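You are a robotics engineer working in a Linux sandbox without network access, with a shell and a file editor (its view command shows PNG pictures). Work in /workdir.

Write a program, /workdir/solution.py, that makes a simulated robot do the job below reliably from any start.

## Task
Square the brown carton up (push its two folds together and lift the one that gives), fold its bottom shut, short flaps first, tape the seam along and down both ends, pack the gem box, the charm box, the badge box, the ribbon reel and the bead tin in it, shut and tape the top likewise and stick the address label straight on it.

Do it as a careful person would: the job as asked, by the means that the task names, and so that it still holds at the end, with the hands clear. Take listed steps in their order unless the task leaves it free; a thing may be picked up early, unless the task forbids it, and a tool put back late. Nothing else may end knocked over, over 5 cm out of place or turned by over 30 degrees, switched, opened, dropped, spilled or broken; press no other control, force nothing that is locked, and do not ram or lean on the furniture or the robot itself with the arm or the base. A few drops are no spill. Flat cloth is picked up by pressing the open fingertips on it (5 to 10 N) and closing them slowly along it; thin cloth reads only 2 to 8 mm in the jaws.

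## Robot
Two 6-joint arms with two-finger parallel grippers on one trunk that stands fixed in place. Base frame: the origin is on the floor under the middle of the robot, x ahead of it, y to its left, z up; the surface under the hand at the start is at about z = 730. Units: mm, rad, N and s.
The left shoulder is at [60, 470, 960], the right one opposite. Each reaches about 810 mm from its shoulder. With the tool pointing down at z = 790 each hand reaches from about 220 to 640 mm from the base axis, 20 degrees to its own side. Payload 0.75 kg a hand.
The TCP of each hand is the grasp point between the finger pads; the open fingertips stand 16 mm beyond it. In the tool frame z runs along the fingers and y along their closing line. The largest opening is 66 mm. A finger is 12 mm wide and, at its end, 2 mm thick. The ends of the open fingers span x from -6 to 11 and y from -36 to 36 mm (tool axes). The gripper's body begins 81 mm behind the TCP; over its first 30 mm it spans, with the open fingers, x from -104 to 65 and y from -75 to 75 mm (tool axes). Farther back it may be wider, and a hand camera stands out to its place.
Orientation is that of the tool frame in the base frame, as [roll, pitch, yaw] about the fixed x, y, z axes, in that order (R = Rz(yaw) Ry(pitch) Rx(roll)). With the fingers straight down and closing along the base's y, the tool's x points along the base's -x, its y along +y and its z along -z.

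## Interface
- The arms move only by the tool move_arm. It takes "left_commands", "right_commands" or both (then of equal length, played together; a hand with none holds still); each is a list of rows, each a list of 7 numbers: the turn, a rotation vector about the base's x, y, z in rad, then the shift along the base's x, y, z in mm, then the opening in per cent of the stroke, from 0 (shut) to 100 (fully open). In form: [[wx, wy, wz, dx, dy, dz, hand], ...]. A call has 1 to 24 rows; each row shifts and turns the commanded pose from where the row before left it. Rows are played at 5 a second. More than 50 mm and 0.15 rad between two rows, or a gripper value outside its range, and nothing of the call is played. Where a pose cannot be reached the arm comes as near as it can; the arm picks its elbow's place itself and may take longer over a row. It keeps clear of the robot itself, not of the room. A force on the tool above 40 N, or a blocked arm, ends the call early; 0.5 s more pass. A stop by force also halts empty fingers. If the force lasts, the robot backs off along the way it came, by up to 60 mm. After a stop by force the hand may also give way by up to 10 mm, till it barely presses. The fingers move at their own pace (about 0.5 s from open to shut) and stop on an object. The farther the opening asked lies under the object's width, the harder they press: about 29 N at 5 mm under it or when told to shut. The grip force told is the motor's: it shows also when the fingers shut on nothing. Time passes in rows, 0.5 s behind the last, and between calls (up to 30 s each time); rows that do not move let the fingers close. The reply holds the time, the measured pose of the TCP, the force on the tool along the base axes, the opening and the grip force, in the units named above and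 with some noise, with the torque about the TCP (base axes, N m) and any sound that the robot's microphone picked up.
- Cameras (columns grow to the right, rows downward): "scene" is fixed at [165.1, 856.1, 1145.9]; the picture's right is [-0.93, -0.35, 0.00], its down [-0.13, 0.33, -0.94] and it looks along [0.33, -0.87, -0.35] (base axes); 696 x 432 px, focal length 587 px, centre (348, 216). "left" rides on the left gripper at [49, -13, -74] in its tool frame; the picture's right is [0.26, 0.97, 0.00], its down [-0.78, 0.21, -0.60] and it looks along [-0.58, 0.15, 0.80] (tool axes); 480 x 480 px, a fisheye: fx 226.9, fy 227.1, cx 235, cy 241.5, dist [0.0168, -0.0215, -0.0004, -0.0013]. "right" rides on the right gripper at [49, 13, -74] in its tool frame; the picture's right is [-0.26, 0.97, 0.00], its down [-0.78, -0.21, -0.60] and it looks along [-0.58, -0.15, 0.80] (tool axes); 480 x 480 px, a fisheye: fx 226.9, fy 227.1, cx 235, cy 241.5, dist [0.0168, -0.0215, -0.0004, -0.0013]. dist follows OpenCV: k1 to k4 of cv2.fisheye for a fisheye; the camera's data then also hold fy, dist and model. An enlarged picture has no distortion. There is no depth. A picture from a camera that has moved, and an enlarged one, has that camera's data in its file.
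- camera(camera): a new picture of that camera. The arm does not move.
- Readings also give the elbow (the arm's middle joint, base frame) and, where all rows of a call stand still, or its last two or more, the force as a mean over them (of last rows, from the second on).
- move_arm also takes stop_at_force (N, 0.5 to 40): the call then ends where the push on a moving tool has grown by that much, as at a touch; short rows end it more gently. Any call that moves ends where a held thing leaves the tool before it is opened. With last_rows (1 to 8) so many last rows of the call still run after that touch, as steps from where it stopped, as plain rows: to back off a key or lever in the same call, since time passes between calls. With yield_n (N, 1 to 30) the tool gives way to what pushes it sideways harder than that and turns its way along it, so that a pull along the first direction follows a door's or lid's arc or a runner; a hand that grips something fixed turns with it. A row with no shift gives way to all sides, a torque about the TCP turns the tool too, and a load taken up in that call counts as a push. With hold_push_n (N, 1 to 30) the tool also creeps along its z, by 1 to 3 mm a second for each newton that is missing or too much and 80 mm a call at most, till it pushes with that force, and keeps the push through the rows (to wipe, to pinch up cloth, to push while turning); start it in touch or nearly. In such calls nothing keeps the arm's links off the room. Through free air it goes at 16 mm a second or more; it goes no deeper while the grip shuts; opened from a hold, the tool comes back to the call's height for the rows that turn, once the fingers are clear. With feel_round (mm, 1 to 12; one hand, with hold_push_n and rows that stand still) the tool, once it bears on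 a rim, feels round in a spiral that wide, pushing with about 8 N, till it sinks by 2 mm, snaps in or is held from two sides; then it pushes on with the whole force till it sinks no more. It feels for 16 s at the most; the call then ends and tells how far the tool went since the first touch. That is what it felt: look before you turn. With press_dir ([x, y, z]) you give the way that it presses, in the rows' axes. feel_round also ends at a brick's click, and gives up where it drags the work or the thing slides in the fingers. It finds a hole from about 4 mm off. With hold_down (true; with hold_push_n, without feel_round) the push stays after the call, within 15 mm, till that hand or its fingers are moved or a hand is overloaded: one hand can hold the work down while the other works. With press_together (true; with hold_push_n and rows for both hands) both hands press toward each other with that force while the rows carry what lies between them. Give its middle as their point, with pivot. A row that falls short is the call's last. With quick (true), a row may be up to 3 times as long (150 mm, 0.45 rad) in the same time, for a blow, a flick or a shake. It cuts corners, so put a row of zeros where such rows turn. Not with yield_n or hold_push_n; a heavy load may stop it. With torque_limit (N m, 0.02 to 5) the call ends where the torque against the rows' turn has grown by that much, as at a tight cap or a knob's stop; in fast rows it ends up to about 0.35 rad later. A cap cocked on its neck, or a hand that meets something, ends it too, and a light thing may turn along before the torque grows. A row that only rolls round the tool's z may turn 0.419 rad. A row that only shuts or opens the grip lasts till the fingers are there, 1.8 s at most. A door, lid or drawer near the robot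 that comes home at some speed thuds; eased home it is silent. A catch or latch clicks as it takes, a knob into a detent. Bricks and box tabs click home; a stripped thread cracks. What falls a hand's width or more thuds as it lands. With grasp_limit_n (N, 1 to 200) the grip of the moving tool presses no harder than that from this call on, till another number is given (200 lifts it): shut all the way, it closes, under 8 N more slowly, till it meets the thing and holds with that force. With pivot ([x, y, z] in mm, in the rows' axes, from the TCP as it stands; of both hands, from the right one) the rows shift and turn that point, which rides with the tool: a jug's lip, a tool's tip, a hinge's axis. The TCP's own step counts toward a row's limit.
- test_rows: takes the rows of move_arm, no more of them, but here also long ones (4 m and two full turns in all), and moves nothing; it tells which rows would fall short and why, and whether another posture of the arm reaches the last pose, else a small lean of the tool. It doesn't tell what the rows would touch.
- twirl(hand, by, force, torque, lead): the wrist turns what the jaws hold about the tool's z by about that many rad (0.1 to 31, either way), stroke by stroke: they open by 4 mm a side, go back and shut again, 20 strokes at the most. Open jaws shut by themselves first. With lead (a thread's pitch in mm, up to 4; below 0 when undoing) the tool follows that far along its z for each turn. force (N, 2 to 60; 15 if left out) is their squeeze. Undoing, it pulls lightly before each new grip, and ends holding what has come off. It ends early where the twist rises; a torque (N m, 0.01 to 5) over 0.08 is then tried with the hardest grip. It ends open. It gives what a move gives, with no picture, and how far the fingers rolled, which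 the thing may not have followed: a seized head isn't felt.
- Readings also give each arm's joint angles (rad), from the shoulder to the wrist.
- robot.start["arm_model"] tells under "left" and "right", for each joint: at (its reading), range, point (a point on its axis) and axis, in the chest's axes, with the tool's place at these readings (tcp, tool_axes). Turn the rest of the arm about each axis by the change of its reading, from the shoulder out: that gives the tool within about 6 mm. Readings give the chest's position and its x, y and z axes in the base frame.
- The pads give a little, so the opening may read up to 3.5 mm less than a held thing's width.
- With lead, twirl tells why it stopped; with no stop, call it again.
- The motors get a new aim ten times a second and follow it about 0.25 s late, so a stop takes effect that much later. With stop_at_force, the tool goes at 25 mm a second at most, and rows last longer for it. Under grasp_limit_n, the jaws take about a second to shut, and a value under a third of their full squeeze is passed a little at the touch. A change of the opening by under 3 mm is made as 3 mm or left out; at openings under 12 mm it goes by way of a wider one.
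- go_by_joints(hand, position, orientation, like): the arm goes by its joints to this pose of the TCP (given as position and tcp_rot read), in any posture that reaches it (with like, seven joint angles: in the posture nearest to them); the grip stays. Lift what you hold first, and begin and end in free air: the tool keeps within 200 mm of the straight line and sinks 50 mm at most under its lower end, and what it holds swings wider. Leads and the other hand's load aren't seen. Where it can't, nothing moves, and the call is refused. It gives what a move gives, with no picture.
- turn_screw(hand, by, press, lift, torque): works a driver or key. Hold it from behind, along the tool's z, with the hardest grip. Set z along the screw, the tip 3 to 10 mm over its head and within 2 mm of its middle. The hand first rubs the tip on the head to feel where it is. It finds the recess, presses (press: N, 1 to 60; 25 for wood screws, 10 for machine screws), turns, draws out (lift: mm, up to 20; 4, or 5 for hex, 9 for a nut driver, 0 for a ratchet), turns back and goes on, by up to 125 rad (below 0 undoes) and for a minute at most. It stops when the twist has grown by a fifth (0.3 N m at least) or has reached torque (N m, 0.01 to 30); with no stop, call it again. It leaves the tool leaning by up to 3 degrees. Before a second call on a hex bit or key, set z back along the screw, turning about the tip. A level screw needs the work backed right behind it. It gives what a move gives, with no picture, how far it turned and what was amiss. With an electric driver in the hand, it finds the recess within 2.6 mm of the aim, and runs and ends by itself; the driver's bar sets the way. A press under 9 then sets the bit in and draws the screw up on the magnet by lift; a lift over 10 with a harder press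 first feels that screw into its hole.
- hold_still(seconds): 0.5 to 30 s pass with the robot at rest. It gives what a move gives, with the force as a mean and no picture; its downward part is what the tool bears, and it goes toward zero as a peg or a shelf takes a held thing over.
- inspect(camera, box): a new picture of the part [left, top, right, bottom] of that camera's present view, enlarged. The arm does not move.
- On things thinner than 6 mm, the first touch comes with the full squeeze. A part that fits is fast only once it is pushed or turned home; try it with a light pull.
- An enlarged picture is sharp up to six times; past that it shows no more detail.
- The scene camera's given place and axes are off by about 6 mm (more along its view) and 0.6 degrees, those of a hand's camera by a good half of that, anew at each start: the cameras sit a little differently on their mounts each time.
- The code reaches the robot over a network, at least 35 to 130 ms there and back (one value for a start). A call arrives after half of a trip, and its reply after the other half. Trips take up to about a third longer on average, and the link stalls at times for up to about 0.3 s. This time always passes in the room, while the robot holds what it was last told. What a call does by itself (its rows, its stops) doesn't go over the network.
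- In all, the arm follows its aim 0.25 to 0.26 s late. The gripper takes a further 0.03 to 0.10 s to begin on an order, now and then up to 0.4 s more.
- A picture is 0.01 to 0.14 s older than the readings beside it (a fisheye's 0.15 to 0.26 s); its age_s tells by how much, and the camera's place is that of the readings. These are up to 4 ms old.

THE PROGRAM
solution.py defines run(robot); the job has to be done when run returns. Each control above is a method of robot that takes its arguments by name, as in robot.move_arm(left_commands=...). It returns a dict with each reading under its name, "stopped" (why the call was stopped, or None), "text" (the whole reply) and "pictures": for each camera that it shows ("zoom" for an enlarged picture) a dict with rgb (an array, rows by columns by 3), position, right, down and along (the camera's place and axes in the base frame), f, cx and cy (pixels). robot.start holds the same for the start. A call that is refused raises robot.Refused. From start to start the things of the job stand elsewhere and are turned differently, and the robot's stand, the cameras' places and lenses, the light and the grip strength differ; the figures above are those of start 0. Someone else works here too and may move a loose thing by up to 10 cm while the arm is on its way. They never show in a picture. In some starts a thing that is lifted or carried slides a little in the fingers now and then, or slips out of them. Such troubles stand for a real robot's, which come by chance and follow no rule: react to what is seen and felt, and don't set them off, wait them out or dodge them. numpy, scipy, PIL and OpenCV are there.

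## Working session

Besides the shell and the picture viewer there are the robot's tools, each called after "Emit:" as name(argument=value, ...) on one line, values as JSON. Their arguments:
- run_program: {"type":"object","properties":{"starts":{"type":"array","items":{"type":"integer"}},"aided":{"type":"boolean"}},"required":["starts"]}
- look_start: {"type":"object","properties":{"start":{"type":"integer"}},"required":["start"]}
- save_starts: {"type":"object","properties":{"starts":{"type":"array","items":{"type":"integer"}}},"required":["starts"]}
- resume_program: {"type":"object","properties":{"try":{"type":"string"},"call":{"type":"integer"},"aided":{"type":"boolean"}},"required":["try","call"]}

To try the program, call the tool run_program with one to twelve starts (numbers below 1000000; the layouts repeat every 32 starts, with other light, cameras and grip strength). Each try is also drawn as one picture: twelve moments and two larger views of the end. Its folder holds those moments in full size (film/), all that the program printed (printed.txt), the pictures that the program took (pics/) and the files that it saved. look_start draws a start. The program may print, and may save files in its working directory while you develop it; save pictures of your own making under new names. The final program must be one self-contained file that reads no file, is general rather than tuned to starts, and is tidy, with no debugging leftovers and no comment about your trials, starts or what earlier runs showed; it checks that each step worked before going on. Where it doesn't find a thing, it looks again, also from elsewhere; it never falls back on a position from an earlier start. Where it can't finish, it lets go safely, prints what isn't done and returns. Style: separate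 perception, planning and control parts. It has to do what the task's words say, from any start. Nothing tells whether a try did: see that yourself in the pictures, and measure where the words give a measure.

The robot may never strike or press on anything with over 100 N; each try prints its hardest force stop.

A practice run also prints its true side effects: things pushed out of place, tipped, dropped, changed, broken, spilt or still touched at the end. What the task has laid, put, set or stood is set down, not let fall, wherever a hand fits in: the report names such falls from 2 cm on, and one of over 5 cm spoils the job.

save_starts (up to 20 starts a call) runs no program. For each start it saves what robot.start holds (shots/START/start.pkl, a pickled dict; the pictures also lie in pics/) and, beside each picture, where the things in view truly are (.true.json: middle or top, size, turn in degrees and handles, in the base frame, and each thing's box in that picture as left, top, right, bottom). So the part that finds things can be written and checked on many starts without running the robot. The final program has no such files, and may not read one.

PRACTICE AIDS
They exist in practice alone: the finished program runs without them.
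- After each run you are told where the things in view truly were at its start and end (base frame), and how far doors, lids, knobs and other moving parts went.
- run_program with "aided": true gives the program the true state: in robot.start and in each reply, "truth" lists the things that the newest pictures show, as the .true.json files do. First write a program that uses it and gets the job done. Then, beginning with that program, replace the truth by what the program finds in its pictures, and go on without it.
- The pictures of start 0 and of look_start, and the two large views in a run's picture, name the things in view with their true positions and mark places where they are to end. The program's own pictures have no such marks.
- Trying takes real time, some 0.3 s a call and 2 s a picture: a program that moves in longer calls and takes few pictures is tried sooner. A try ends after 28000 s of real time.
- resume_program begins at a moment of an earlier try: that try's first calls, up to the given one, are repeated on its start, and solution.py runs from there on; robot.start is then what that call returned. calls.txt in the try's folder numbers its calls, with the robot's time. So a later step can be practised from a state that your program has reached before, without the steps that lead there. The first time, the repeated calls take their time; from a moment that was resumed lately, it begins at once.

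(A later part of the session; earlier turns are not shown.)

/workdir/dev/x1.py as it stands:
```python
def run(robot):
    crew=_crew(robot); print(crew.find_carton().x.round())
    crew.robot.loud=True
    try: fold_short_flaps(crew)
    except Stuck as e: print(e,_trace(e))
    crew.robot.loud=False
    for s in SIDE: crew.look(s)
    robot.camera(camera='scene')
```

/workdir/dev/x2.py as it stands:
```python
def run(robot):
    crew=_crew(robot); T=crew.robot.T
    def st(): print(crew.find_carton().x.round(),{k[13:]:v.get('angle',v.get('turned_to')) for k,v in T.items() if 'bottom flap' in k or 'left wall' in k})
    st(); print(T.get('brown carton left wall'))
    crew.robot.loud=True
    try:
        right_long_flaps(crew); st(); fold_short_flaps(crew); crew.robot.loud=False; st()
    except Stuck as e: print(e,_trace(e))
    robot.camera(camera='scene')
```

View /tmp/b234.png

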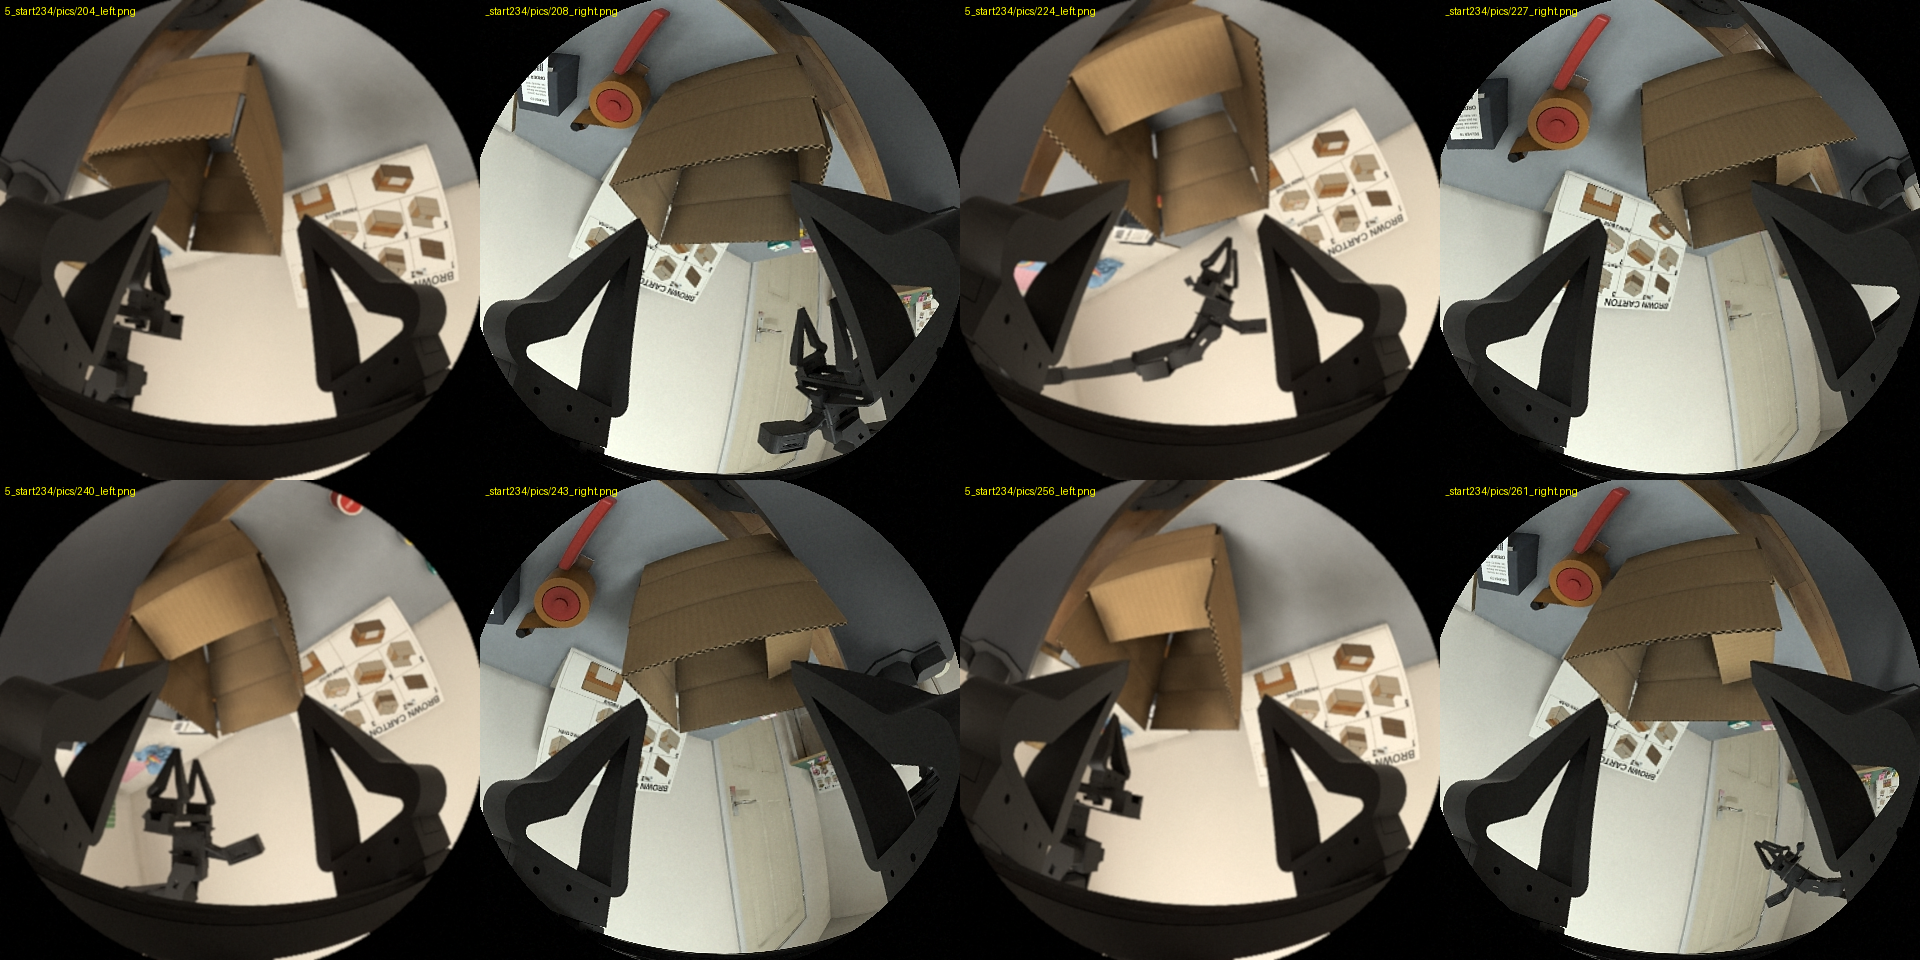

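View /tmp/b230.png

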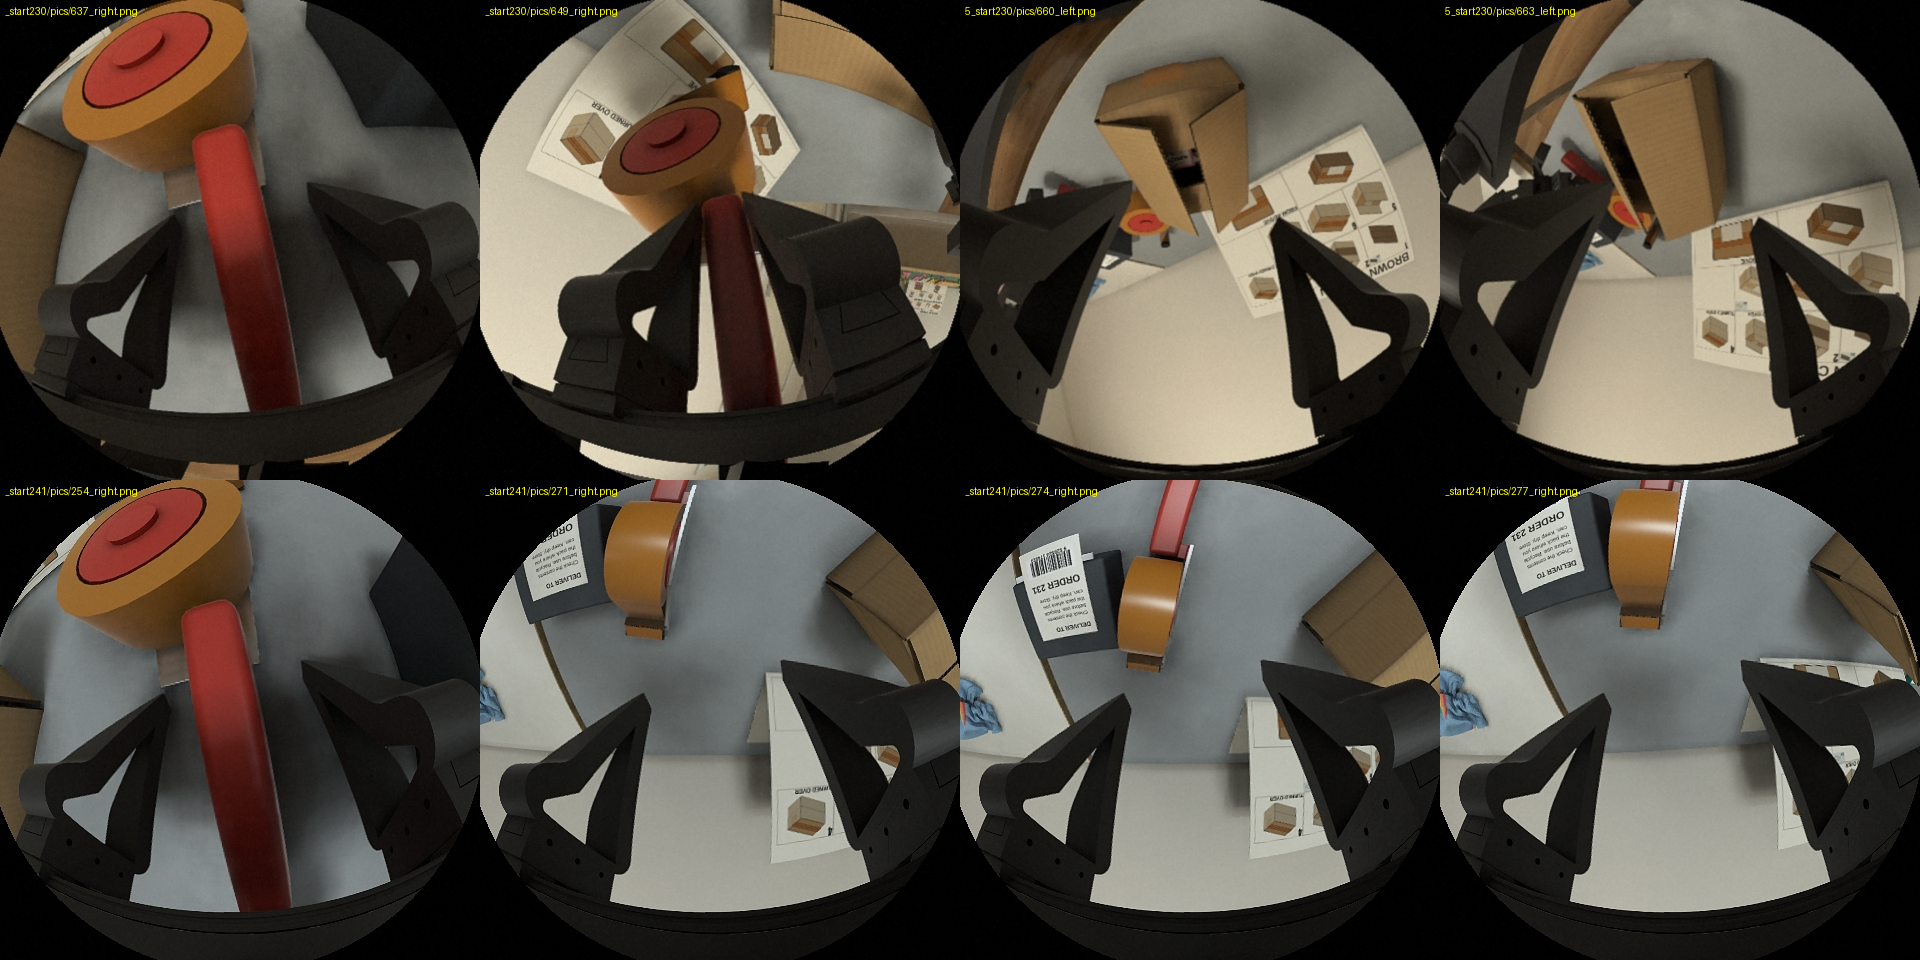

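```bash
cd /workdir/dev; nproc; cat h196.py; head -c 300 st196.txt; echo; ls -la --time-style=full-iso ../runs/103* ../runs/104* st196.txt x1.py x2.py h196.py | cut -c30-; ls -d ../runs/10[2-4]*196 --full-time -l; cat ../runs/105_start241/pics/271_right.json; echo; sed -n 1800,1816p ../solution.py; sed -n 1582,1665p ../solution.py; grep -n "^class View" -A48 ../solution.py; grep -n "^def fit" -A45 ../solution.py; grep -n "^def locate" -A28 ../solution.py; cat ed.py; ls -t *.py | head -20
```

```text
2

import pickle as _pk, base64 as _b64
def log(*a): print(*[np.round(x,1) if isinstance(x,(np.ndarray,float)) else x for x in a])
note=log
def _tg(*a): pass
_in=_tg
def _trace(e):
    import traceback
    return ' '.join('%s:%d'%(f.name,f.lineno) for f in traceback.extract_tb(e.__traceback__))
class _R:
    def __init__(s,r): s.r=r; s.start=r.start; s.Refused=r.Refused; s.loud=False; s.T={}
    def __getattr__(s,n):
        def f(**k):
            r=getattr(s.r,n)(**k); s.T.update({t['name']:t for t in r.get('truth',[])})
            if r.get('stopped') or 'out of reach' in r['text']: print('   !!',r['stopped'],'|',' '.join(r['text'].split())[:420], np.round(r['left_force']),np.round(r['right_force']))
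            elif s.loud and n=='move_arm': print('   F',np.round(r['left_force']),np.round(r['right_force']),[np.round(s.crew.arm[h].lag) for h in SIDE])
            return r
        return f
def _crew(robot):
    R=_R(robot); crew=Crew(R); R.crew=crew; D=_pk.loads(_b64.b64decode(_ST)); w=crew.world
    for s,a in crew.arm.items(): a.offsets,a.camera,a.white=D['arms'][s]
    for t in w.loose: t.x=D['x'][D['names'].index(t.name)].copy()
    w.table,w.edge,w.board=D['table'],D['edge'],board_solid(D['marks']); w.gun.home=w.gun.T; w.carton.sure=False
    return crew
gASV6wUAAAAAAAB9lCiMBGFybXOUfZQojARsZWZ0lIwWbnVtcHkuX2NvcmUubXVsdGlhcnJheZSMDF9yZWNvbnN0cnVjdJSTlIwFbnVtcHmUjAduZGFycmF5lJOUSwCFlEMBYpSHlFKUKEsBSwaFlGgHjAVkdHlwZZSTlIwCZjiUiYiHlFKUKEsDjAE8lE5OTkr/////Sv////9LAHSUYolDMJ93Gj3gr08/zRLTJAnzg79cj8muQRt7P4DqobWzXZ+/x9xcfDD5mz90l1oUOtClP5R0lGJoBmgJSwCFlGgL
80 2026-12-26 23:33:23.479305351 +0000 h196.py
04 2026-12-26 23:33:13.891304947 +0000 st196.txt
65 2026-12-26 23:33:23.487305351 +0000 x1.py
58 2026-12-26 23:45:25.979335825 +0000 x2.py



 4096 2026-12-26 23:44:03.775332358 +0000 .
12288 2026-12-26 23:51:11.927350416 +0000 ..
 3971 1970-01-01 00:00:00.000000000 +0000 calls.txt
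 4096 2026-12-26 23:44:03.767332357 +0000 film
68241 1970-01-01 00:00:00.000000000 +0000 film.png
 4096 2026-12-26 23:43:29.078115104 +0000 pics
 1050 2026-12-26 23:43:22.243330606 +0000 printed.txt
20432 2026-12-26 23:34:49.371074861 +0000 solution.py



4096 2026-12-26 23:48:40.787344041 +0000 .
2288 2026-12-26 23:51:11.927350416 +0000 ..
4521 1970-01-01 00:00:00.000000000 +0000 calls.txt
4096 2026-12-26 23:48:40.771344041 +0000 film
1306 1970-01-01 00:00:00.000000000 +0000 film.png
4096 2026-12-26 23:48:21.685766893 +0000 pics
2774 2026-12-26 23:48:20.711343195 +0000 printed.txt
2823 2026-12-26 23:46:10.407580326 +0000 solution.py
drwxr-xr-x 4 agent agent 4096 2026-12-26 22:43:03.415177970 +0000 ../runs/102_start196
drwxr-xr-x 4 agent agent 4096 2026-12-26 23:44:03.775332358 +0000 ../runs/103_start196
drwxr-xr-x 4 agent agent 4096 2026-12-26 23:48:40.787344041 +0000 ../runs/104_start196
{"position": [430.8, -352.0, 1021.9], "right": [0.0109, 0.9927, 0.1205], "down": [0.6622, -0.0975, 0.7429], "along": [0.7492, 0.0716, -0.6585], "f": 226.9, "cx": 235.0, "cy": 241.5, "fy": 227.1, "dist": [0.0168, -0.0215, -0.0004, -0.0013], "model": "fisheye", "age_s": 0.182}
    def look(self, side):
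        arm = self.arm[side]
        self.wait(0.5)
        view = View(self.robot.camera(camera=side)['pictures'][side])
        view.side, view.q, view.opening, view.on_tool = side, arm.q, arm.width, inv(arm.read) @ view.T
        if arm.camera is not None:
            arm.place(view)
        return view


# ---------------------------------------------------------------- control: getting about and looking
# where the camera stands, what it looks at, and its roll: for the left hand, and mirrored for the right
SURVEY = (((380, 370, 1080), (470, 360), 0), ((400, 530, 1060), (470, 540), 0), ((500, 330, 1060), (590, 330), 0),
          ((440, 120, 1010), (400, 0), -45), ((380, 90, 1080), (450, 30), 0), ((540, 70, 950), (650, -50), 75),
          ((220, 0, 1090), (600, 150), 45), ((270, 100, 1070), (750, 200), 105), ((240, 180, 1030), (600, -100), 15),
          ((230, 470, 1120), (450, 100), -45), ((530, 460, 950), (500, -50), 45), ((270, 490, 990), (550, 150), 30),
          ((230, 450, 1050), (550, 150), 90))
class Arm:
    """One arm: how its readings err, where it is to be, and what it was last told (exactly so if `in_step`)."""
    idle, holds, in_step, way_out = True, None, False, None

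    def __init__(self, side, rig):
        self.side, self.rig = side, rig
        self.offsets, self.camera, self.white = np.zeros(6), None, None
        self.grip = 100.0
        self.load, self.weight = np.zeros((0, 3)), 0.0
        self.bias = np.zeros(6)
        self.assume(self.read)

    @property
    def read(self):
        r = self.rig.reply
        return pose(Rotation.from_euler('xyz', r[self.side + '_tcp_rot']).as_matrix(), r[self.side + '_position'])

    @property
    def q(self):
        told = np.delete(self.rig.reply[self.side + '_joint angles'], 2)
        q = joints_for(self.side, self.read, told)
        return told if q is None or np.abs(q - told).max() > 0.03 else q

    @property
    def at(self):
        """Where the tool truly is."""
        return chain(self.side, self.q + self.offsets)[0]

    @property
    def goal(self):
        return chain(self.side, self.aim + self.offsets)[0]

    @property
    def lag(self):
        return self.at[:3, 3] - self.goal[:3, 3]

    @property
    def width(self):
        return self.rig.reply[self.side + '_width']

    @property
    def busy(self):
        return self.holds is not None or self.push.any()

    @property
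    def points(self):
        """Points on the hand and on what it holds, in the tool's axes."""
        return np.vstack([hand_points(self.width), self.load])

    def place(self, view):
        """Put a view of this arm's camera where that camera truly was."""
        view.tool, view.on_tool, view.white = chain(self.side, view.q + self.offsets)[0], self.camera, self.white
        view.T = view.tool @ self.camera

    def assume(self, commanded):
        """Start anew from the measured posture, with this as the pose last commanded."""
        self.aim = self.q
        self.commanded = commanded
        sent = joints_for(self.side, commanded, self.aim)
        self.sent = self.aim if sent is None else sent
        self.way, self.push = np.zeros(6), np.zeros(3)

    def give(self, q, force):
        """How far the soft joints must be told ahead to bear the arm's weight and to push with a force."""
        T, pts, axes = chain(self.side, q)
        torque = np.einsum('ij,ij->i', axes, np.cross((T[:3, 3] - pts) / 1000, force + self.weight * UP))
        out = np.cross(axes[1], UP) / 1000
        hand = pts[3] + 0.3 * (T[:3, 3] - pts[3])
        return torque / STIFFNESS - vec(0, 0.04 * (hand - pts[1]) @ out, 0.03 * (hand - pts[2]) @ out, 0, 0, 0)

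    def order(self, q, force):
        """The joint angles to command so that the readings come to q."""
        self.way = np.clip(self.way + (q - self.aim) / 0.002, -1, 1)
        self.aim, self.push = q, force
        return q + self.bias + self.way * FRICTION_PLAY + self.give(q, force)


class Rig:
    """Moves the arms in true poses and takes pictures."""

    def __init__(self, robot):
        self.robot, self.reply = robot, robot.start
        self.arm = {s: Arm(s, self) for s in SIDE}

534:class View:
535-    """A picture with its camera: projects points and casts rays. Edges before or behind its `screens` are not to be seen."""
536-    screens = ()
537-
538-    def __init__(self, pic, T=None):
539-        self.pic = pic
540-        self.rgb = np.ascontiguousarray(pic['rgb'])
541-        self.h, self.w = self.rgb.shape[:2]
542-        self.f = vec(pic['f'], pic.get('fy', pic['f']))
543-        self.c = vec(pic['cx'], pic['cy'])
544-        self.dist = np.asarray(pic['dist'], float) if pic.get('model') == 'fisheye' else None
545-        if T is None:
546-            u, _, vt = np.linalg.svd(np.column_stack([pic['right'], pic['down'], pic['along']]))
547-            T = pose(u @ vt, pic['position'])
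548-        self.T, self.tinted = T, (None, None)
549-
550-    def moved(self, T):
551-        return View(self.pic, T)
552-
553-    @property
554-    def eye(self):
555-        return self.T[:3, 3]
556-
557-    def _bent(self, t):
558-        k, t2 = self.dist, t * t
559-        return t * (1 + t2 * (k[0] + t2 * (k[1] + t2 * (k[2] + t2 * k[3]))))
560-
561-    def pixel_of(self, p):
562-        """Pixels of points given in the camera's own axes."""
563-        if self.dist is None:
564-            return p[..., :2] / np.maximum(p[..., 2:], 1e-3) * self.f + self.c - 0.5
565-        r = np.maximum(np.hypot(p[..., 0], p[..., 1]), 1e-9)
566-        t = np.minimum(np.arctan2(r, p[..., 2]), 1.45)
567-        return p[..., :2] * (self._bent(t) / r)[..., None] * self.f + self.c - 0.5
568-
569-    def project(self, pts):
570-        return self.pixel_of((np.asarray(pts, float) - self.eye) @ self.T[:3, :3])
571-
572-    def rays(self, px):
573-        """The directions of pixels, in the camera's own axes."""
574-        m = (np.asarray(px, float) + 0.5 - self.c) / self.f
575-        if self.dist is None:
576-            d = np.concatenate([m, np.ones_like(m[..., :1])], -1)
577-            return d / np.linalg.norm(d, axis=-1, keepdims=True)
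578-        r = np.maximum(np.linalg.norm(m, axis=-1), 1e-9)
579-        grid = np.linspace(0, 1.45, 300)
580-        t = np.interp(r, self._bent(grid), grid)
581-        return np.concatenate([m * (np.sin(t) / r)[..., None], np.cos(t)[..., None]], -1)
582-
837:def fit(views, model, x, spread, step=8.0, reaches=(9, 5, 3, 2)):
838-    """Draw a model onto the edges in some views. model(x) gives solids for each colour; `spread` tells how far
839-    each figure may be off."""
840-    x0, spread = np.r_[x, 0.0], np.r_[spread, 0.7]
841-    x, hits, points = x0, 0, 0
842-    for reach in reaches:
843-        found, parts = [], model(x[:-1])
844-        for v in views:
845-            for colour, solids in parts.items():
846-                k, own, n = outline(v, solids, step)
847-                if len(k):
848-                    px = v.project(placed(solids, k, own))
849-                    off, fall = find_edges(v.tint(colour), px, n, reach)
850-                    found.append((v, colour, k, own, n, px + off[:, None] * n, fall))
851-        if not found:
852-            return Match(x[:-1], 0, 0.0)
853-        sure = np.clip((np.concatenate([f[-1] for f in found]) - 0.12) / 0.2, 0, 1)
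854-
855-        def misses(x):
856-            parts = model(x[:-1])
857-            return x[-1] + np.concatenate([((v.project(placed(parts[colour], k, own)) - seen) * n).sum(1)
858-                                           for v, colour, k, own, n, seen, _ in found])
859-
860-        for scale in (reach / 2, reach / 3):
861-            w = 0.5 * sure / np.hypot(scale, misses(x))
862-            x = gauss_newton(lambda x: np.r_[w * misses(x), (x - x0) / spread], x, 0.02)
863-        hits, points = np.sum((np.abs(misses(x)) < 1.5) & (sure > 0.4)), len(sure)
864-    return Match(x[:-1], hits, hits / points)
865-
866-
867-def search(views, model, x, span, turns, pitch=7.0):
868-    """The likeliest few starts for a fit, with a model's first figures (x, y, yaw) varied."""
869-    moves = np.arange(-(span // pitch), span // pitch + 1) * pitch
870-    moves = np.stack(np.meshgrid(moves, moves, [0.0], indexing='ij'), -1)[:, :, 0]
871-    scores = np.zeros((len(turns), *moves.shape[:2]))
872-    for v in views:
873-        blur = max(1.0, 0.6 * pitch * v.f[0] / np.linalg.norm(v.eye - (x[0], x[1], TABLE + 50)))
874-        soft = {colour: cv2.GaussianBlur(v.tint(colour), (0, 0), blur) for colour in model(x)}
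875-        for i, turn in enumerate(turns):
876-            for colour, solids in model(np.r_[x[:2], x[2] + turn, x[3:]]).items():
877-                k, own, n = outline(v, solids, 2.5 * pitch)
878-                if len(k):
879-                    px = v.project(placed(solids, k, own) + moves[:, :, None])
880-                    fall = sample(soft[colour], px - blur * n) - sample(soft[colour], px + blur * n)
881-                    scores[i] += (fall * sample(v.free, px)).sum(-1)
882-    peaks = np.argwhere(scores == ndimage.maximum_filter(scores, (3, 5, 5), mode='nearest'))
887:def locate(views, model, x, spread, span, turns, step=8.0, pitch=7.0):
888-    """Search for a model round a guess, and fit it."""
889-    starts = search(views, model, np.asarray(x, float), span, turns, pitch)
890-    return max((fit(views, model, s, spread, step) for s in starts), key=lambda m: m.hits * m.share)
891-
892-
893-def best_views(views, point, count):
894-    """Those views that have a point well in sight, near and from above."""
895-    def merit(v):
896-        ring = v.project(np.asarray(point) + [(40 * cs(a), 40 * sn(a), 0) for a in range(0, 360, 45)])
897-        way = v.eye - point
898-        return sample(v.free, ring).mean() * way[2] / (way @ way)
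899-    ranked = sorted(views, key=merit, reverse=True)[:count]
900-    return [v for v in ranked if merit(v) >= 0.35 * merit(ranked[0])]
901-
902-
903-def blobs(views, colour, z, size, xs, ys, board):
904-    """The places off the board with the most of a colour within a size, the best first."""
905-    amount = mosaic(views, lambda v: v.tint(colour) ** (4 if colour == 'white' else 1), z, xs, ys)
906-    amount = ndimage.white_tophat(amount, round(1.3 * size / (xs[1] - xs[0])), mode='nearest')
907-    amount *= board.distance(np.stack(np.meshgrid(xs, ys, [TABLE], indexing='ij'), -1)[:, :, 0]) > 0
908-    amount = ndimage.gaussian_filter(amount, 0.55 * size / (xs[1] - xs[0]), mode='constant')
909-    peaks = np.argwhere((amount == ndimage.maximum_filter(amount, 9)) & (amount > max(0.01, 0.3 * amount.max())))
910-    return [vec(xs[i], ys[j], z) for i, j in sorted(peaks, key=lambda p: -amount[tuple(p)])[:4]]
911-
912-
913-def sighted(thing, views, world, anywhere=True):
914-    """Find a thing in some views: where it was last seen, else anywhere or only near there. Tells whether it is there."""
915-    step, share = 2 + thing.size / 25, thing.shares[not anywhere]
def sub(p,a,b,n=1):
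    p='/workdir/src/'+p; s=open(p).read(); assert s.count(a)>=1,('missing',a); assert n==0 or s.count(a)==n,('count',s.count(a),a); open(p,'w').write(s.replace(a,b))
def between(p,a,b,new):
    p='/workdir/src/'+p; s=open(p).read(); i=s.index(a); j=s.index(b,i+1) if b else len(s); open(p,'w').write(s[:i]+new+s[j:])
clean_105.py
g35.py
x2.py
e105.py
x1.py
h196.py
g34.py
clean_102.py
e104.py
e103.py
g33.py
e102.py
g32.py
g31.py
e101.py
g30.py
tp3.py
harness.py
g25.py
ed101.py
```

```bash
cd /workdir/dev; cat g34.py; echo ------; cat g35.py | head -30; echo -----; cat u2.py; echo ----; cat x1.py; grep -n "def fold_short_flaps" -A30 ../src/n_job.py; grep -n "def shut_carton" -A16 ../src/n_job.py; grep -n "def put_back" -A10 ../src/m_crew.py; grep -n "def take_gun" -A8 ../src/n_job.py; grep -n "def find\b\|def find(" -A14 ../src/m_crew.py; grep -n "^def tip_at" -A6 ../solution.py; grep -n "^def frame" -A8 ../solution.py;  grep -n "^def margin" -A16 ../solution.py; grep -n "^def choose" -A16 ../solution.py; grep -n "^def by_cost" -A12 ../solution.py; grep -n "^def drum" -A4 ../solution.py; grep -n "^def outline" -A32 ../solution.py; grep -n "def solids" -A6 ../solution.py | tail -9; grep -n "^class Gun" ../src/*.py
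```

```text
exec(open('lay.py').read())
np.set_printoptions(precision=2,suppress=True)
run='/workdir/runs/102_start196/pics/'
ref=state('100_start132','square'); 
V0,_=None,None
vv=views('100_start132'); nominal={}
for n in vv:
    kw,r=vv.L[n]; s=kw['camera']
    if s not in nominal:
        vv.c.reply=r; nominal[s]=inv(vv.c.arm[s].read)@vv[n].__class__(dict(r['pictures'][s],rgb=np.zeros((2,2,3),np.uint8))).T
    if len(nominal)==2: break
files=sorted(glob.glob(run+'*.png'))[3:]
def load(f,guess):
    side=f.split('_')[-1][:-4]; p=json.load(open(f[:-3]+'json')); p['rgb']=np.array(Image.open(f).convert('RGB')); v=View(p)
    T=v.T@inv(nominal[side]); v.side,v.opening,v.on_tool=side,66,nominal[side]
    v.q=joints_for(side,T,guess) if guess is not None else best_posture(side,[T],REST)[0]; return v
V=[];i=0
for side in ('right','left'):
    m=vec(1,SIDE[side],1)
    for eye,target,roll in SURVEY:
        V.append(load(files[i],joints_for(side,aimed(side,eye*m,(*target,750)*m,roll*SIDE[side]),REST))); i+=1
found,marks,rays=calibrate(V); print(rays,{s:np.degrees(found[s][0]) for s in SIDE}); print('132:',{s:np.degrees(ref.arm[s].offsets) for s in SIDE})
c=ref; w=c.world
for s,a in c.arm.items(): a.offsets,a.camera=found[s]; a.white=table_white([v for v in V if v.side==s])
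for v in V: c.arm[v.side].place(v)
w.board=board_solid(marks); print('edge',w.edge,table_edge(V))
Ks=[]
for a,b,guess in (('187_left','190_right',(400,-40,150)),('205_left','208_right',(380,-50,155)),('229_left','232_right',(380,-50,155)),('251_left','255_right',(380,-60,158)),('268_left','272_right',(380,-60,158)),('290_left','294_right',(385,-70,160))):
    W=[load(run+k+'.png',None) for k in (a,b)]
    for v in W: c.arm[v.side].place(v); v.screens=[w.aisle]
    w.carton.x=np.r_[guess,w.table,80,0,0,0,0,ON_FLAPS]; w.carton.doubts=()
    ok=sighted(w.carton,W,w); print(a,ok,w.carton.x.round(),round(w.carton.match.share,2),np.round(list(shutting_margins(w,w.carton.K,ON_FLAPS,True)))); Ks.append(w.carton.x.copy())
best,m=choose(shutting_spots(w,ON_FLAPS),lambda K:shutting_margins(w,K,ON_FLAPS,True),20); print('spot',best[:2,3],yaw_of(best),m)
for x in Ks[1:]:
    w.carton.x=x; K=w.carton.K
    for s in SIDE:
        P=short_flap_path(K,s); q,l=best_posture(s,P+[end_pose(K,s,15,-30),*short_flap_exit(K,s)],REST); qs,_=follow(s,P,q); A=c.arm[s]
        sent=np.array([q-A.offsets+A.give(q-A.offsets,along(K,-3.5*SIDE[s],0,-2.5)) for q in qs])
        print('  ',s,round(l,2),'sent room',np.round([room(q) for q in sent[:8]],2),sent[1],sent[6],P[1][:3,3].round())
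print(LOW,HIGH)
pickle.dump((found,Ks),open('/tmp/196.pkl','wb'))
import base64
w.carton.x=Ks[2]
D=dict(arms={s:(a.offsets,a.camera,a.white) for s,a in c.arm.items()},x=[t.x for t in w.loose],names=[t.name for t in w.loose],table=w.table,edge=w.edge,marks=marks)
open('st196.txt','w').write(base64.b64encode(pickle.dumps(D)).decode())
for a,b in (('162_left','165_right'),('187_left','190_right'),('205_left','208_right')):
    W=[load(run+k+'.png',None) for k in (a,b)]
    for v in W: c.arm[v.side].place(v); v.screens=[w.aisle]
    for g in ([(482,154,-5)] if a[:3]=='162' else [(400,-10,150),(420,0,145),(385,-35,157),(370,-10,157),(400,-30,165)]):
        w.carton.x=np.r_[g,w.table,80,0,0,0,0,0 if a[:3]=='162' else ON_FLAPS]; w.carton.doubts=()
        if sighted(w.carton,W,w): print(a,w.carton.x.round(),round(w.carton.match.share,2),np.round(list(shutting_margins(w,w.carton.K,ON_FLAPS,True)))); break
------
exec(open('lay.py').read())
c=state('100_start132','stand'); w=c.world; w.carton.x=vec(388,-17,155,732,81,-3,-4,-4,10,121)
for f in (2,3):
    s,p=unbending(w,f,-22); why(s,p,w.solids(w.carton)); print([ (inv(w.carton.K)@T)[:3,3].round() for T in p])
-----
import time,json,glob,pickle,os,sys
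for _f in sorted(glob.glob('/workdir/src/[a-y]_*.py')): exec(compile(open(_f).read(),_f,'exec'))
exec('\n'.join(open('/workdir/dev/util.py').read().split('\n')[2:]).replace('def ortho','def ortho0').replace('def grid','def tile'))
np.set_printoptions(precision=2,suppress=True,linewidth=200)
def loadviews(run,name='survey'):
    ds,extra=pickle.load(open(f'/workdir/runs/{run}/{name}.pkl','rb')); out=[]
    for d in ds:
        v=View.__new__(View); v.__dict__.update(d); v.tints={}; out.append(v)
    return out,extra
def calibrated(run):
    f=f'/tmp/cal2_{run}.pkl'; V,T=loadviews(run)
    if not os.path.exists(f): pickle.dump(calibrate(V),open(f,'wb'))
    c,marks,n=pickle.load(open(f,'rb')); T['marks']=marks
    for v in V: v.on_tool=c[v.side][1]; v.tool=chain(v.side,v.q+c[v.side][0])[0]; v.T=v.tool@v.on_tool
    for s in SIDE:
        W=[v for v in V if v.side==s]; w=table_white(W)
        for v in W: v.white=w
    return V,T,c
def overlay(v,parts,crop=None,s=3,step=4,base=None):
    im=cv2.resize(v.rgb if base is None else np.dstack([(np.clip(v.tint(base),0,1)*255).astype(np.uint8)]*3),None,fx=s,fy=s,interpolation=cv2.INTER_CUBIC); A=[]
    for col,so in parts.items():
        k,own,n=outline(v,so,step)
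        if not len(k): continue
        px=(v.project(placed(so,k,own))+0.5)*s-0.5; A.append(px)
        for p in px: cv2.circle(im,tuple(np.round(p).astype(int).tolist()),1,(0,255,0),-1)
    if crop and A:
        A=np.vstack(A); c=((A.min(0)+A.max(0))/2).astype(int); c=np.clip(c,crop//2,480*s-crop//2); im=im[c[1]-crop//2:c[1]+crop//2,c[0]-crop//2:c[0]+crop//2]
    return im
class _Unp(pickle.Unpickler):
    def persistent_load(self,n): return None if n=='log' else globals()[n]
    def find_class(self,m,n): return globals()[n] if n in globals() and not m.startswith(('numpy','scipy','builtins')) else super().find_class(m,n)
def state(run,step): return _Unp(open(f'/workdir/runs/{run}/state_{step}.pkl','rb')).load()[2]
def anystate(run):
    f=sorted(glob.glob(f'/workdir/runs/{run}/state_*.pkl')) or sorted(glob.glob('/workdir/runs/*_%s/state_*.pkl'%run.split('_')[1]))[-1:]
    return _Unp(open(f[0],'rb')).load()[2]
class views:
    def __init__(self,run):
        self.c=anystate(run); self.f=picfiles(run); self.L={}; last={}
        for n,name,kw,r in readlog(run):
            last={**last,**r}
            if name=='camera' and kw['camera'] in SIDE and n in self.f: self.L[n]=(kw,last)
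    def __iter__(self): return iter(self.L)
    def __getitem__(self,n):
        kw,r=self.L[n]; side=kw['camera']; self.c.reply=r; arm=self.c.arm[side]; p=dict(r['pictures'][side]); p['rgb']=np.array(Image.open(self.f[n]).convert('RGB'))
        v=View(p); v.side,v.q,v.opening=side,arm.q,arm.width; arm.place(v); v.screens=[self.c.world.aisle]+hand_solids(self.c.arm[other(side)].at); v.truth={t['name']:t for t in r.get('truth',[])}; return v
----
def run(robot):
    crew=_crew(robot); print(crew.find_carton().x.round())
    crew.robot.loud=True
    try: fold_short_flaps(crew)
    except Stuck as e: print(e,_trace(e))
    crew.robot.loud=False
    for s in SIDE: crew.look(s)
    robot.camera(camera='scene')
186:def fold_short_flaps(crew):
187-    """Lay both short flaps over and pinch them far in, so that they spring back no further than level."""
188-    carton = crew.world.carton
189-    K, again = carton.K, carton.bends[:2].min() > 45
190-    paths = both(lambda s: short_flap_path(K, s))
191-    for side in SIDE:
192-        crew.fly(side, *paths[side], end_pose(K, side, 15, -30), *short_flap_exit(K, side))
193-    carton.expect(carton.bent(85, 0, 0))
194-    crew.move(**both(lambda s: paths[s][:2]), grip=both(lambda s: STROKE))
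195-    crew.move(**both(lambda s: paths[s][2:7]), step=8, push=both(lambda s: along(K, -3.5 * SIDE[s], 0, -2.5)))
196-    crew.move(**both(lambda s: paths[s][7:]), step=8, push=both(lambda s: along(K, -SIDE[s], 0, -4)))
197-    for across in (16, 6, -3):
198-        crew.move(**both(lambda s: end_pose(K, s, 14, -4, across)), step=5, push=both(lambda s: (0, 0, -4)))
199-        note('   short', *(crew.arm[s].lag @ K[:3, :3] for s in SIDE))
200-        if max(arm.lag[2] for arm in crew.arm.values()) < 7:
201-            break
202-        crew.move(**both(lambda s: end_pose(K, s, 14, 18, across - 9)), step=5)
203-    else:
204-        raise Stuck('a short flap catches on the walls')
205-    crew.move(**both(lambda s: end_pose(K, s, 12, -30)), step=8, push=both(lambda s: (0, 0, -2)))
206-    for _ in range(3):
207-        with contextlib.suppress(Slipped):
208-            crew.fingers(**both(lambda s: carton.pinch))
209-            break
210-    crew.wait(0.5)
211-    widths = [crew.arm[s].width for s in SIDE]
212-    log('   pinch', widths)
213-    crew.fingers(left=STROKE, right=STROKE)
214-    crew.move(**both(lambda s: short_flap_exit(K, s)), step=20)
215-    carton.doubts, carton.lean_allowed = (), Carton.lean_allowed
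216-    if max(widths) > 30 and not again:
393:def shut_carton(crew, rise):
394-    """Fold the upper flaps, short ones first, and tape them."""
395-    if crew.find_carton().bends[2:].max() < 25:
396-        stand_for_shutting(crew, rise)
397-        right_long_flaps(crew)
398-        fold_short_flaps(crew)
399-    for _ in range(5):
400-        stand_for_shutting(crew, rise, False)
401-        fold_long_flaps(crew)
402-        tape_seam(crew)
403-        if taped(crew):
404-            return
405-    print('Not done well: the tape does not show all along the seam and down both ends')
406-
407-
408-def turn_over(crew):
409-    world, carton = crew.world, crew.find_carton()
152:    def put_back(self, side):
153-        arm = self.arm[side]
154-        place = arm.taken_at
155-        self.fly(side, above(place, 120), place)
156-        self.move(**{side: above(place, 2)}, step=15)
157-        self.fingers(**{side: STROKE})
158-        self.let_go(side)
159-        self.move(**{side: [drawn_back(above(place, 2), 20), above(drawn_back(place, 20), 80)]}, step=15)
160-
161-    def back_off(self, sides):
162-        """Take some hands off the work, with what they hold put back."""
286:def take_gun(crew):
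287-    """Take the gun by its handle. It is lifted in a light grip, so that it droops till the handle rests on the hand."""
288-    world, arm, gun = crew.world, crew.arm['right'], crew.world.gun
289-    crew.find(gun, GUN_OUTLOOK)
290-    solids = world.solids(gun)
291-    if gap(handle_path(gun.T)[-1], handle_path(gun.home)[-1])[0] > 30:
292-        if gun_taking(gun, solids)[1] < -3:
293-            note('drag gun')
294-            drag_gun(crew, gun_place(gun, solids))
102:    def find(self, thing, *outlooks):
103-        """Look at a thing from some outlooks (hand, distance, rise, turn) till it is seen where it was expected."""
104-        for _ in range(4):
105-            thing.x[3], expected = self.world.table, thing.centre
106-            views = [self.look_at(side, expected, *outlook_) for side, *outlook_ in outlooks]
107-            if not sighted(thing, views, self.world):
108-                self.seek(thing)
109-            elif np.linalg.norm(thing.centre - expected) < 0.25 * thing.size:
110-                thing.doubts, thing.sure = (), True
111-                return views
112-        raise Stuck('the %s cannot be made out' % thing.name)
113-
114-    def find_carton(self):
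115-        """The carton, looked at anew unless nothing has happened to it since the last time."""
116-        carton = self.world.carton
90:def tip_at(R, point, part=(1.5, 0, 16)):
91-    """The tool pose with the axes R that has a part of the tool at a point."""
92-    return pose(R, np.asarray(point, float) - R @ np.asarray(part, float))
93-
94-
95-def blend(A, B, s):
96-    R = Rotation.from_rotvec(s * rotvec(B[:3, :3] @ A[:3, :3].T)).as_matrix() @ A[:3, :3]
83:def frame(z, y):
84-    """Tool axes with the fingers along z and the closing line as near y as may be."""
85-    z = unit(z)
86-    x = unit(np.cross(y, z))
87-    return np.column_stack([x, np.cross(z, x), z])
88-
89-
90-def tip_at(R, point, part=(1.5, 0, 16)):
91-    """The tool pose with the axes R that has a part of the tool at a point."""
1083:def margin(side, poses, solids=(), points=hand_points()):
1084-    """How well a hand can follow a path, in mm: its clearance, with 150 mm for each rad that its joints have left."""
1085-    joints = 150 * best_posture(side, poses)[1]
1086-    return joints if joints < -50 else min(joints, clearance(swept(poses, points), solids))
1087-
1088-
1089-def by_cost(*choices):
1090-    """All combinations from some lists of (value, cost), the cheapest first."""
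1091-    combined = sorted(itertools.product(*choices), key=lambda c: sum(cost for _, cost in c))
1092-    return [tuple(value for value, _ in c) for c in combined]
1093-
1094-
1095-def around(middle, reach, step, cost=1.0):
1096-    """Values round a middle, each with a cost that grows with its distance from there."""
1097-    return [(middle + d, cost * (d / reach) ** 2) for d in np.arange(-reach, reach + 1e-6, step)]
1098-
1099-
1063:def choose(options, margins, enough):
1064-    """The first option whose margins are all enough, or else the one that lacks least; also its least margin."""
1065-    best, chosen = np.inf, None
1066-    for option in options:
1067-        lack, least = 0.0, np.inf
1068-        for m in margins(option):
1069-            lack, least = lack + max(enough - m, 0) ** 3, min(least, m)
1070-            if lack >= best:
1071-                break
1072-        else:
1073-            best, chosen = lack, (option, least)
1074-            if not lack:
1075-                break
1076-    return chosen
1077-
1078-
1079-def swept(poses, points=hand_points()):
1089:def by_cost(*choices):
1090-    """All combinations from some lists of (value, cost), the cheapest first."""
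1091-    combined = sorted(itertools.product(*choices), key=lambda c: sum(cost for _, cost in c))
1092-    return [tuple(value for value, _ in c) for c in combined]
1093-
1094-
1095-def around(middle, reach, step, cost=1.0):
1096-    """Values round a middle, each with a cost that grows with its distance from there."""
1097-    return [(middle + d, cost * (d / reach) ** 2) for d in np.arange(-reach, reach + 1e-6, step)]
1098-
1099-
1100-def aimed(side, eye, target, roll, dip=0.0):
1101-    """The tool pose whose camera stands at `eye` and has `target` in the free part of its picture."""
264:def drum(radius, z, T=np.eye(4)):
265-    a = np.linspace(0, 2 * math.pi, 25)[:-1]
266-    return Solid(T, 1.006 * radius * np.column_stack([np.cos(a), np.sin(a)]), min(z), max(z))
267-
268-
804:def outline(view, solids, step):
805-    """Where a body stands out from what is behind it: for each such point of an edge its solid's number,
806-    its place in that solid's axes, and the outward normal in the picture."""
807-    edges = [s.edges(step) for s in solids]
808-    k = np.repeat(np.arange(len(solids)), [len(p) for p, _ in edges])
809-    own = np.vstack([p for p, _ in edges])
810-    pts = np.vstack([apply(s.T, p) for s, (p, _) in zip(solids, edges)])
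811-    rays = pts - view.eye
812-    aside = np.cross(rays, np.vstack([d @ s.T[:3, :3].T for s, (_, d) in zip(solids, edges)]))
813-    aside *= (np.linalg.norm(rays, axis=1) / view.f[0] / (np.linalg.norm(aside, axis=1) + 1e-9))[:, None]
814-    tests = rays + vec(-0.3, 0.3, -3, 3)[:, None, None] * aside
815-    hit = np.isfinite(np.min([s.entry(view.eye, tests) for s in solids], 0))
816-    out = np.where(hit[0], 1, -1)
817-    px = view.project(pts)
818-    keep = (hit[0] != hit[1]) & ~np.where(hit[0], hit[3], hit[2]) & (sample(view.free, px) > 0.5)
819-    for screen in view.screens:
820-        keep &= np.isinf(screen.entry(view.eye, rays))
821-    normals = view.project(pts + out[:, None] * aside) - px
822-    return k[keep], own[keep], (normals / (np.linalg.norm(normals, axis=1, keepdims=True) + 1e-9))[keep]
823-
824-
825-def placed(solids, k, own):
826-    T = np.array([s.T for s in solids])[k]
827-    return np.einsum('nij,nj->ni', T[:, :3, :3], own) + T[:, :3, 3]
828-
829-
830-class Match:
831-    """A model laid on pictures: its figures, and the number and share of its outline points that lie on edges."""
832-
833-    def __init__(self, x, hits, share):
834-        self.x, self.hits, self.share = x, hits, share
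835-
836-
498-
--
522:    def solids(self, *without):
523-        """All that stands on or by the table, but for some things."""
524-        things = [t for t in self.loose if t.x is not None and not t.in_hand and t not in without]
525-        return [*ROBOT_BODY, self.board] + [s for t in things for s in t.solids()]
526-
527-
528-# ---------------------------------------------------------------- perception: pictures
../src/b_shapes.py:182:class Gun(Thing):
```

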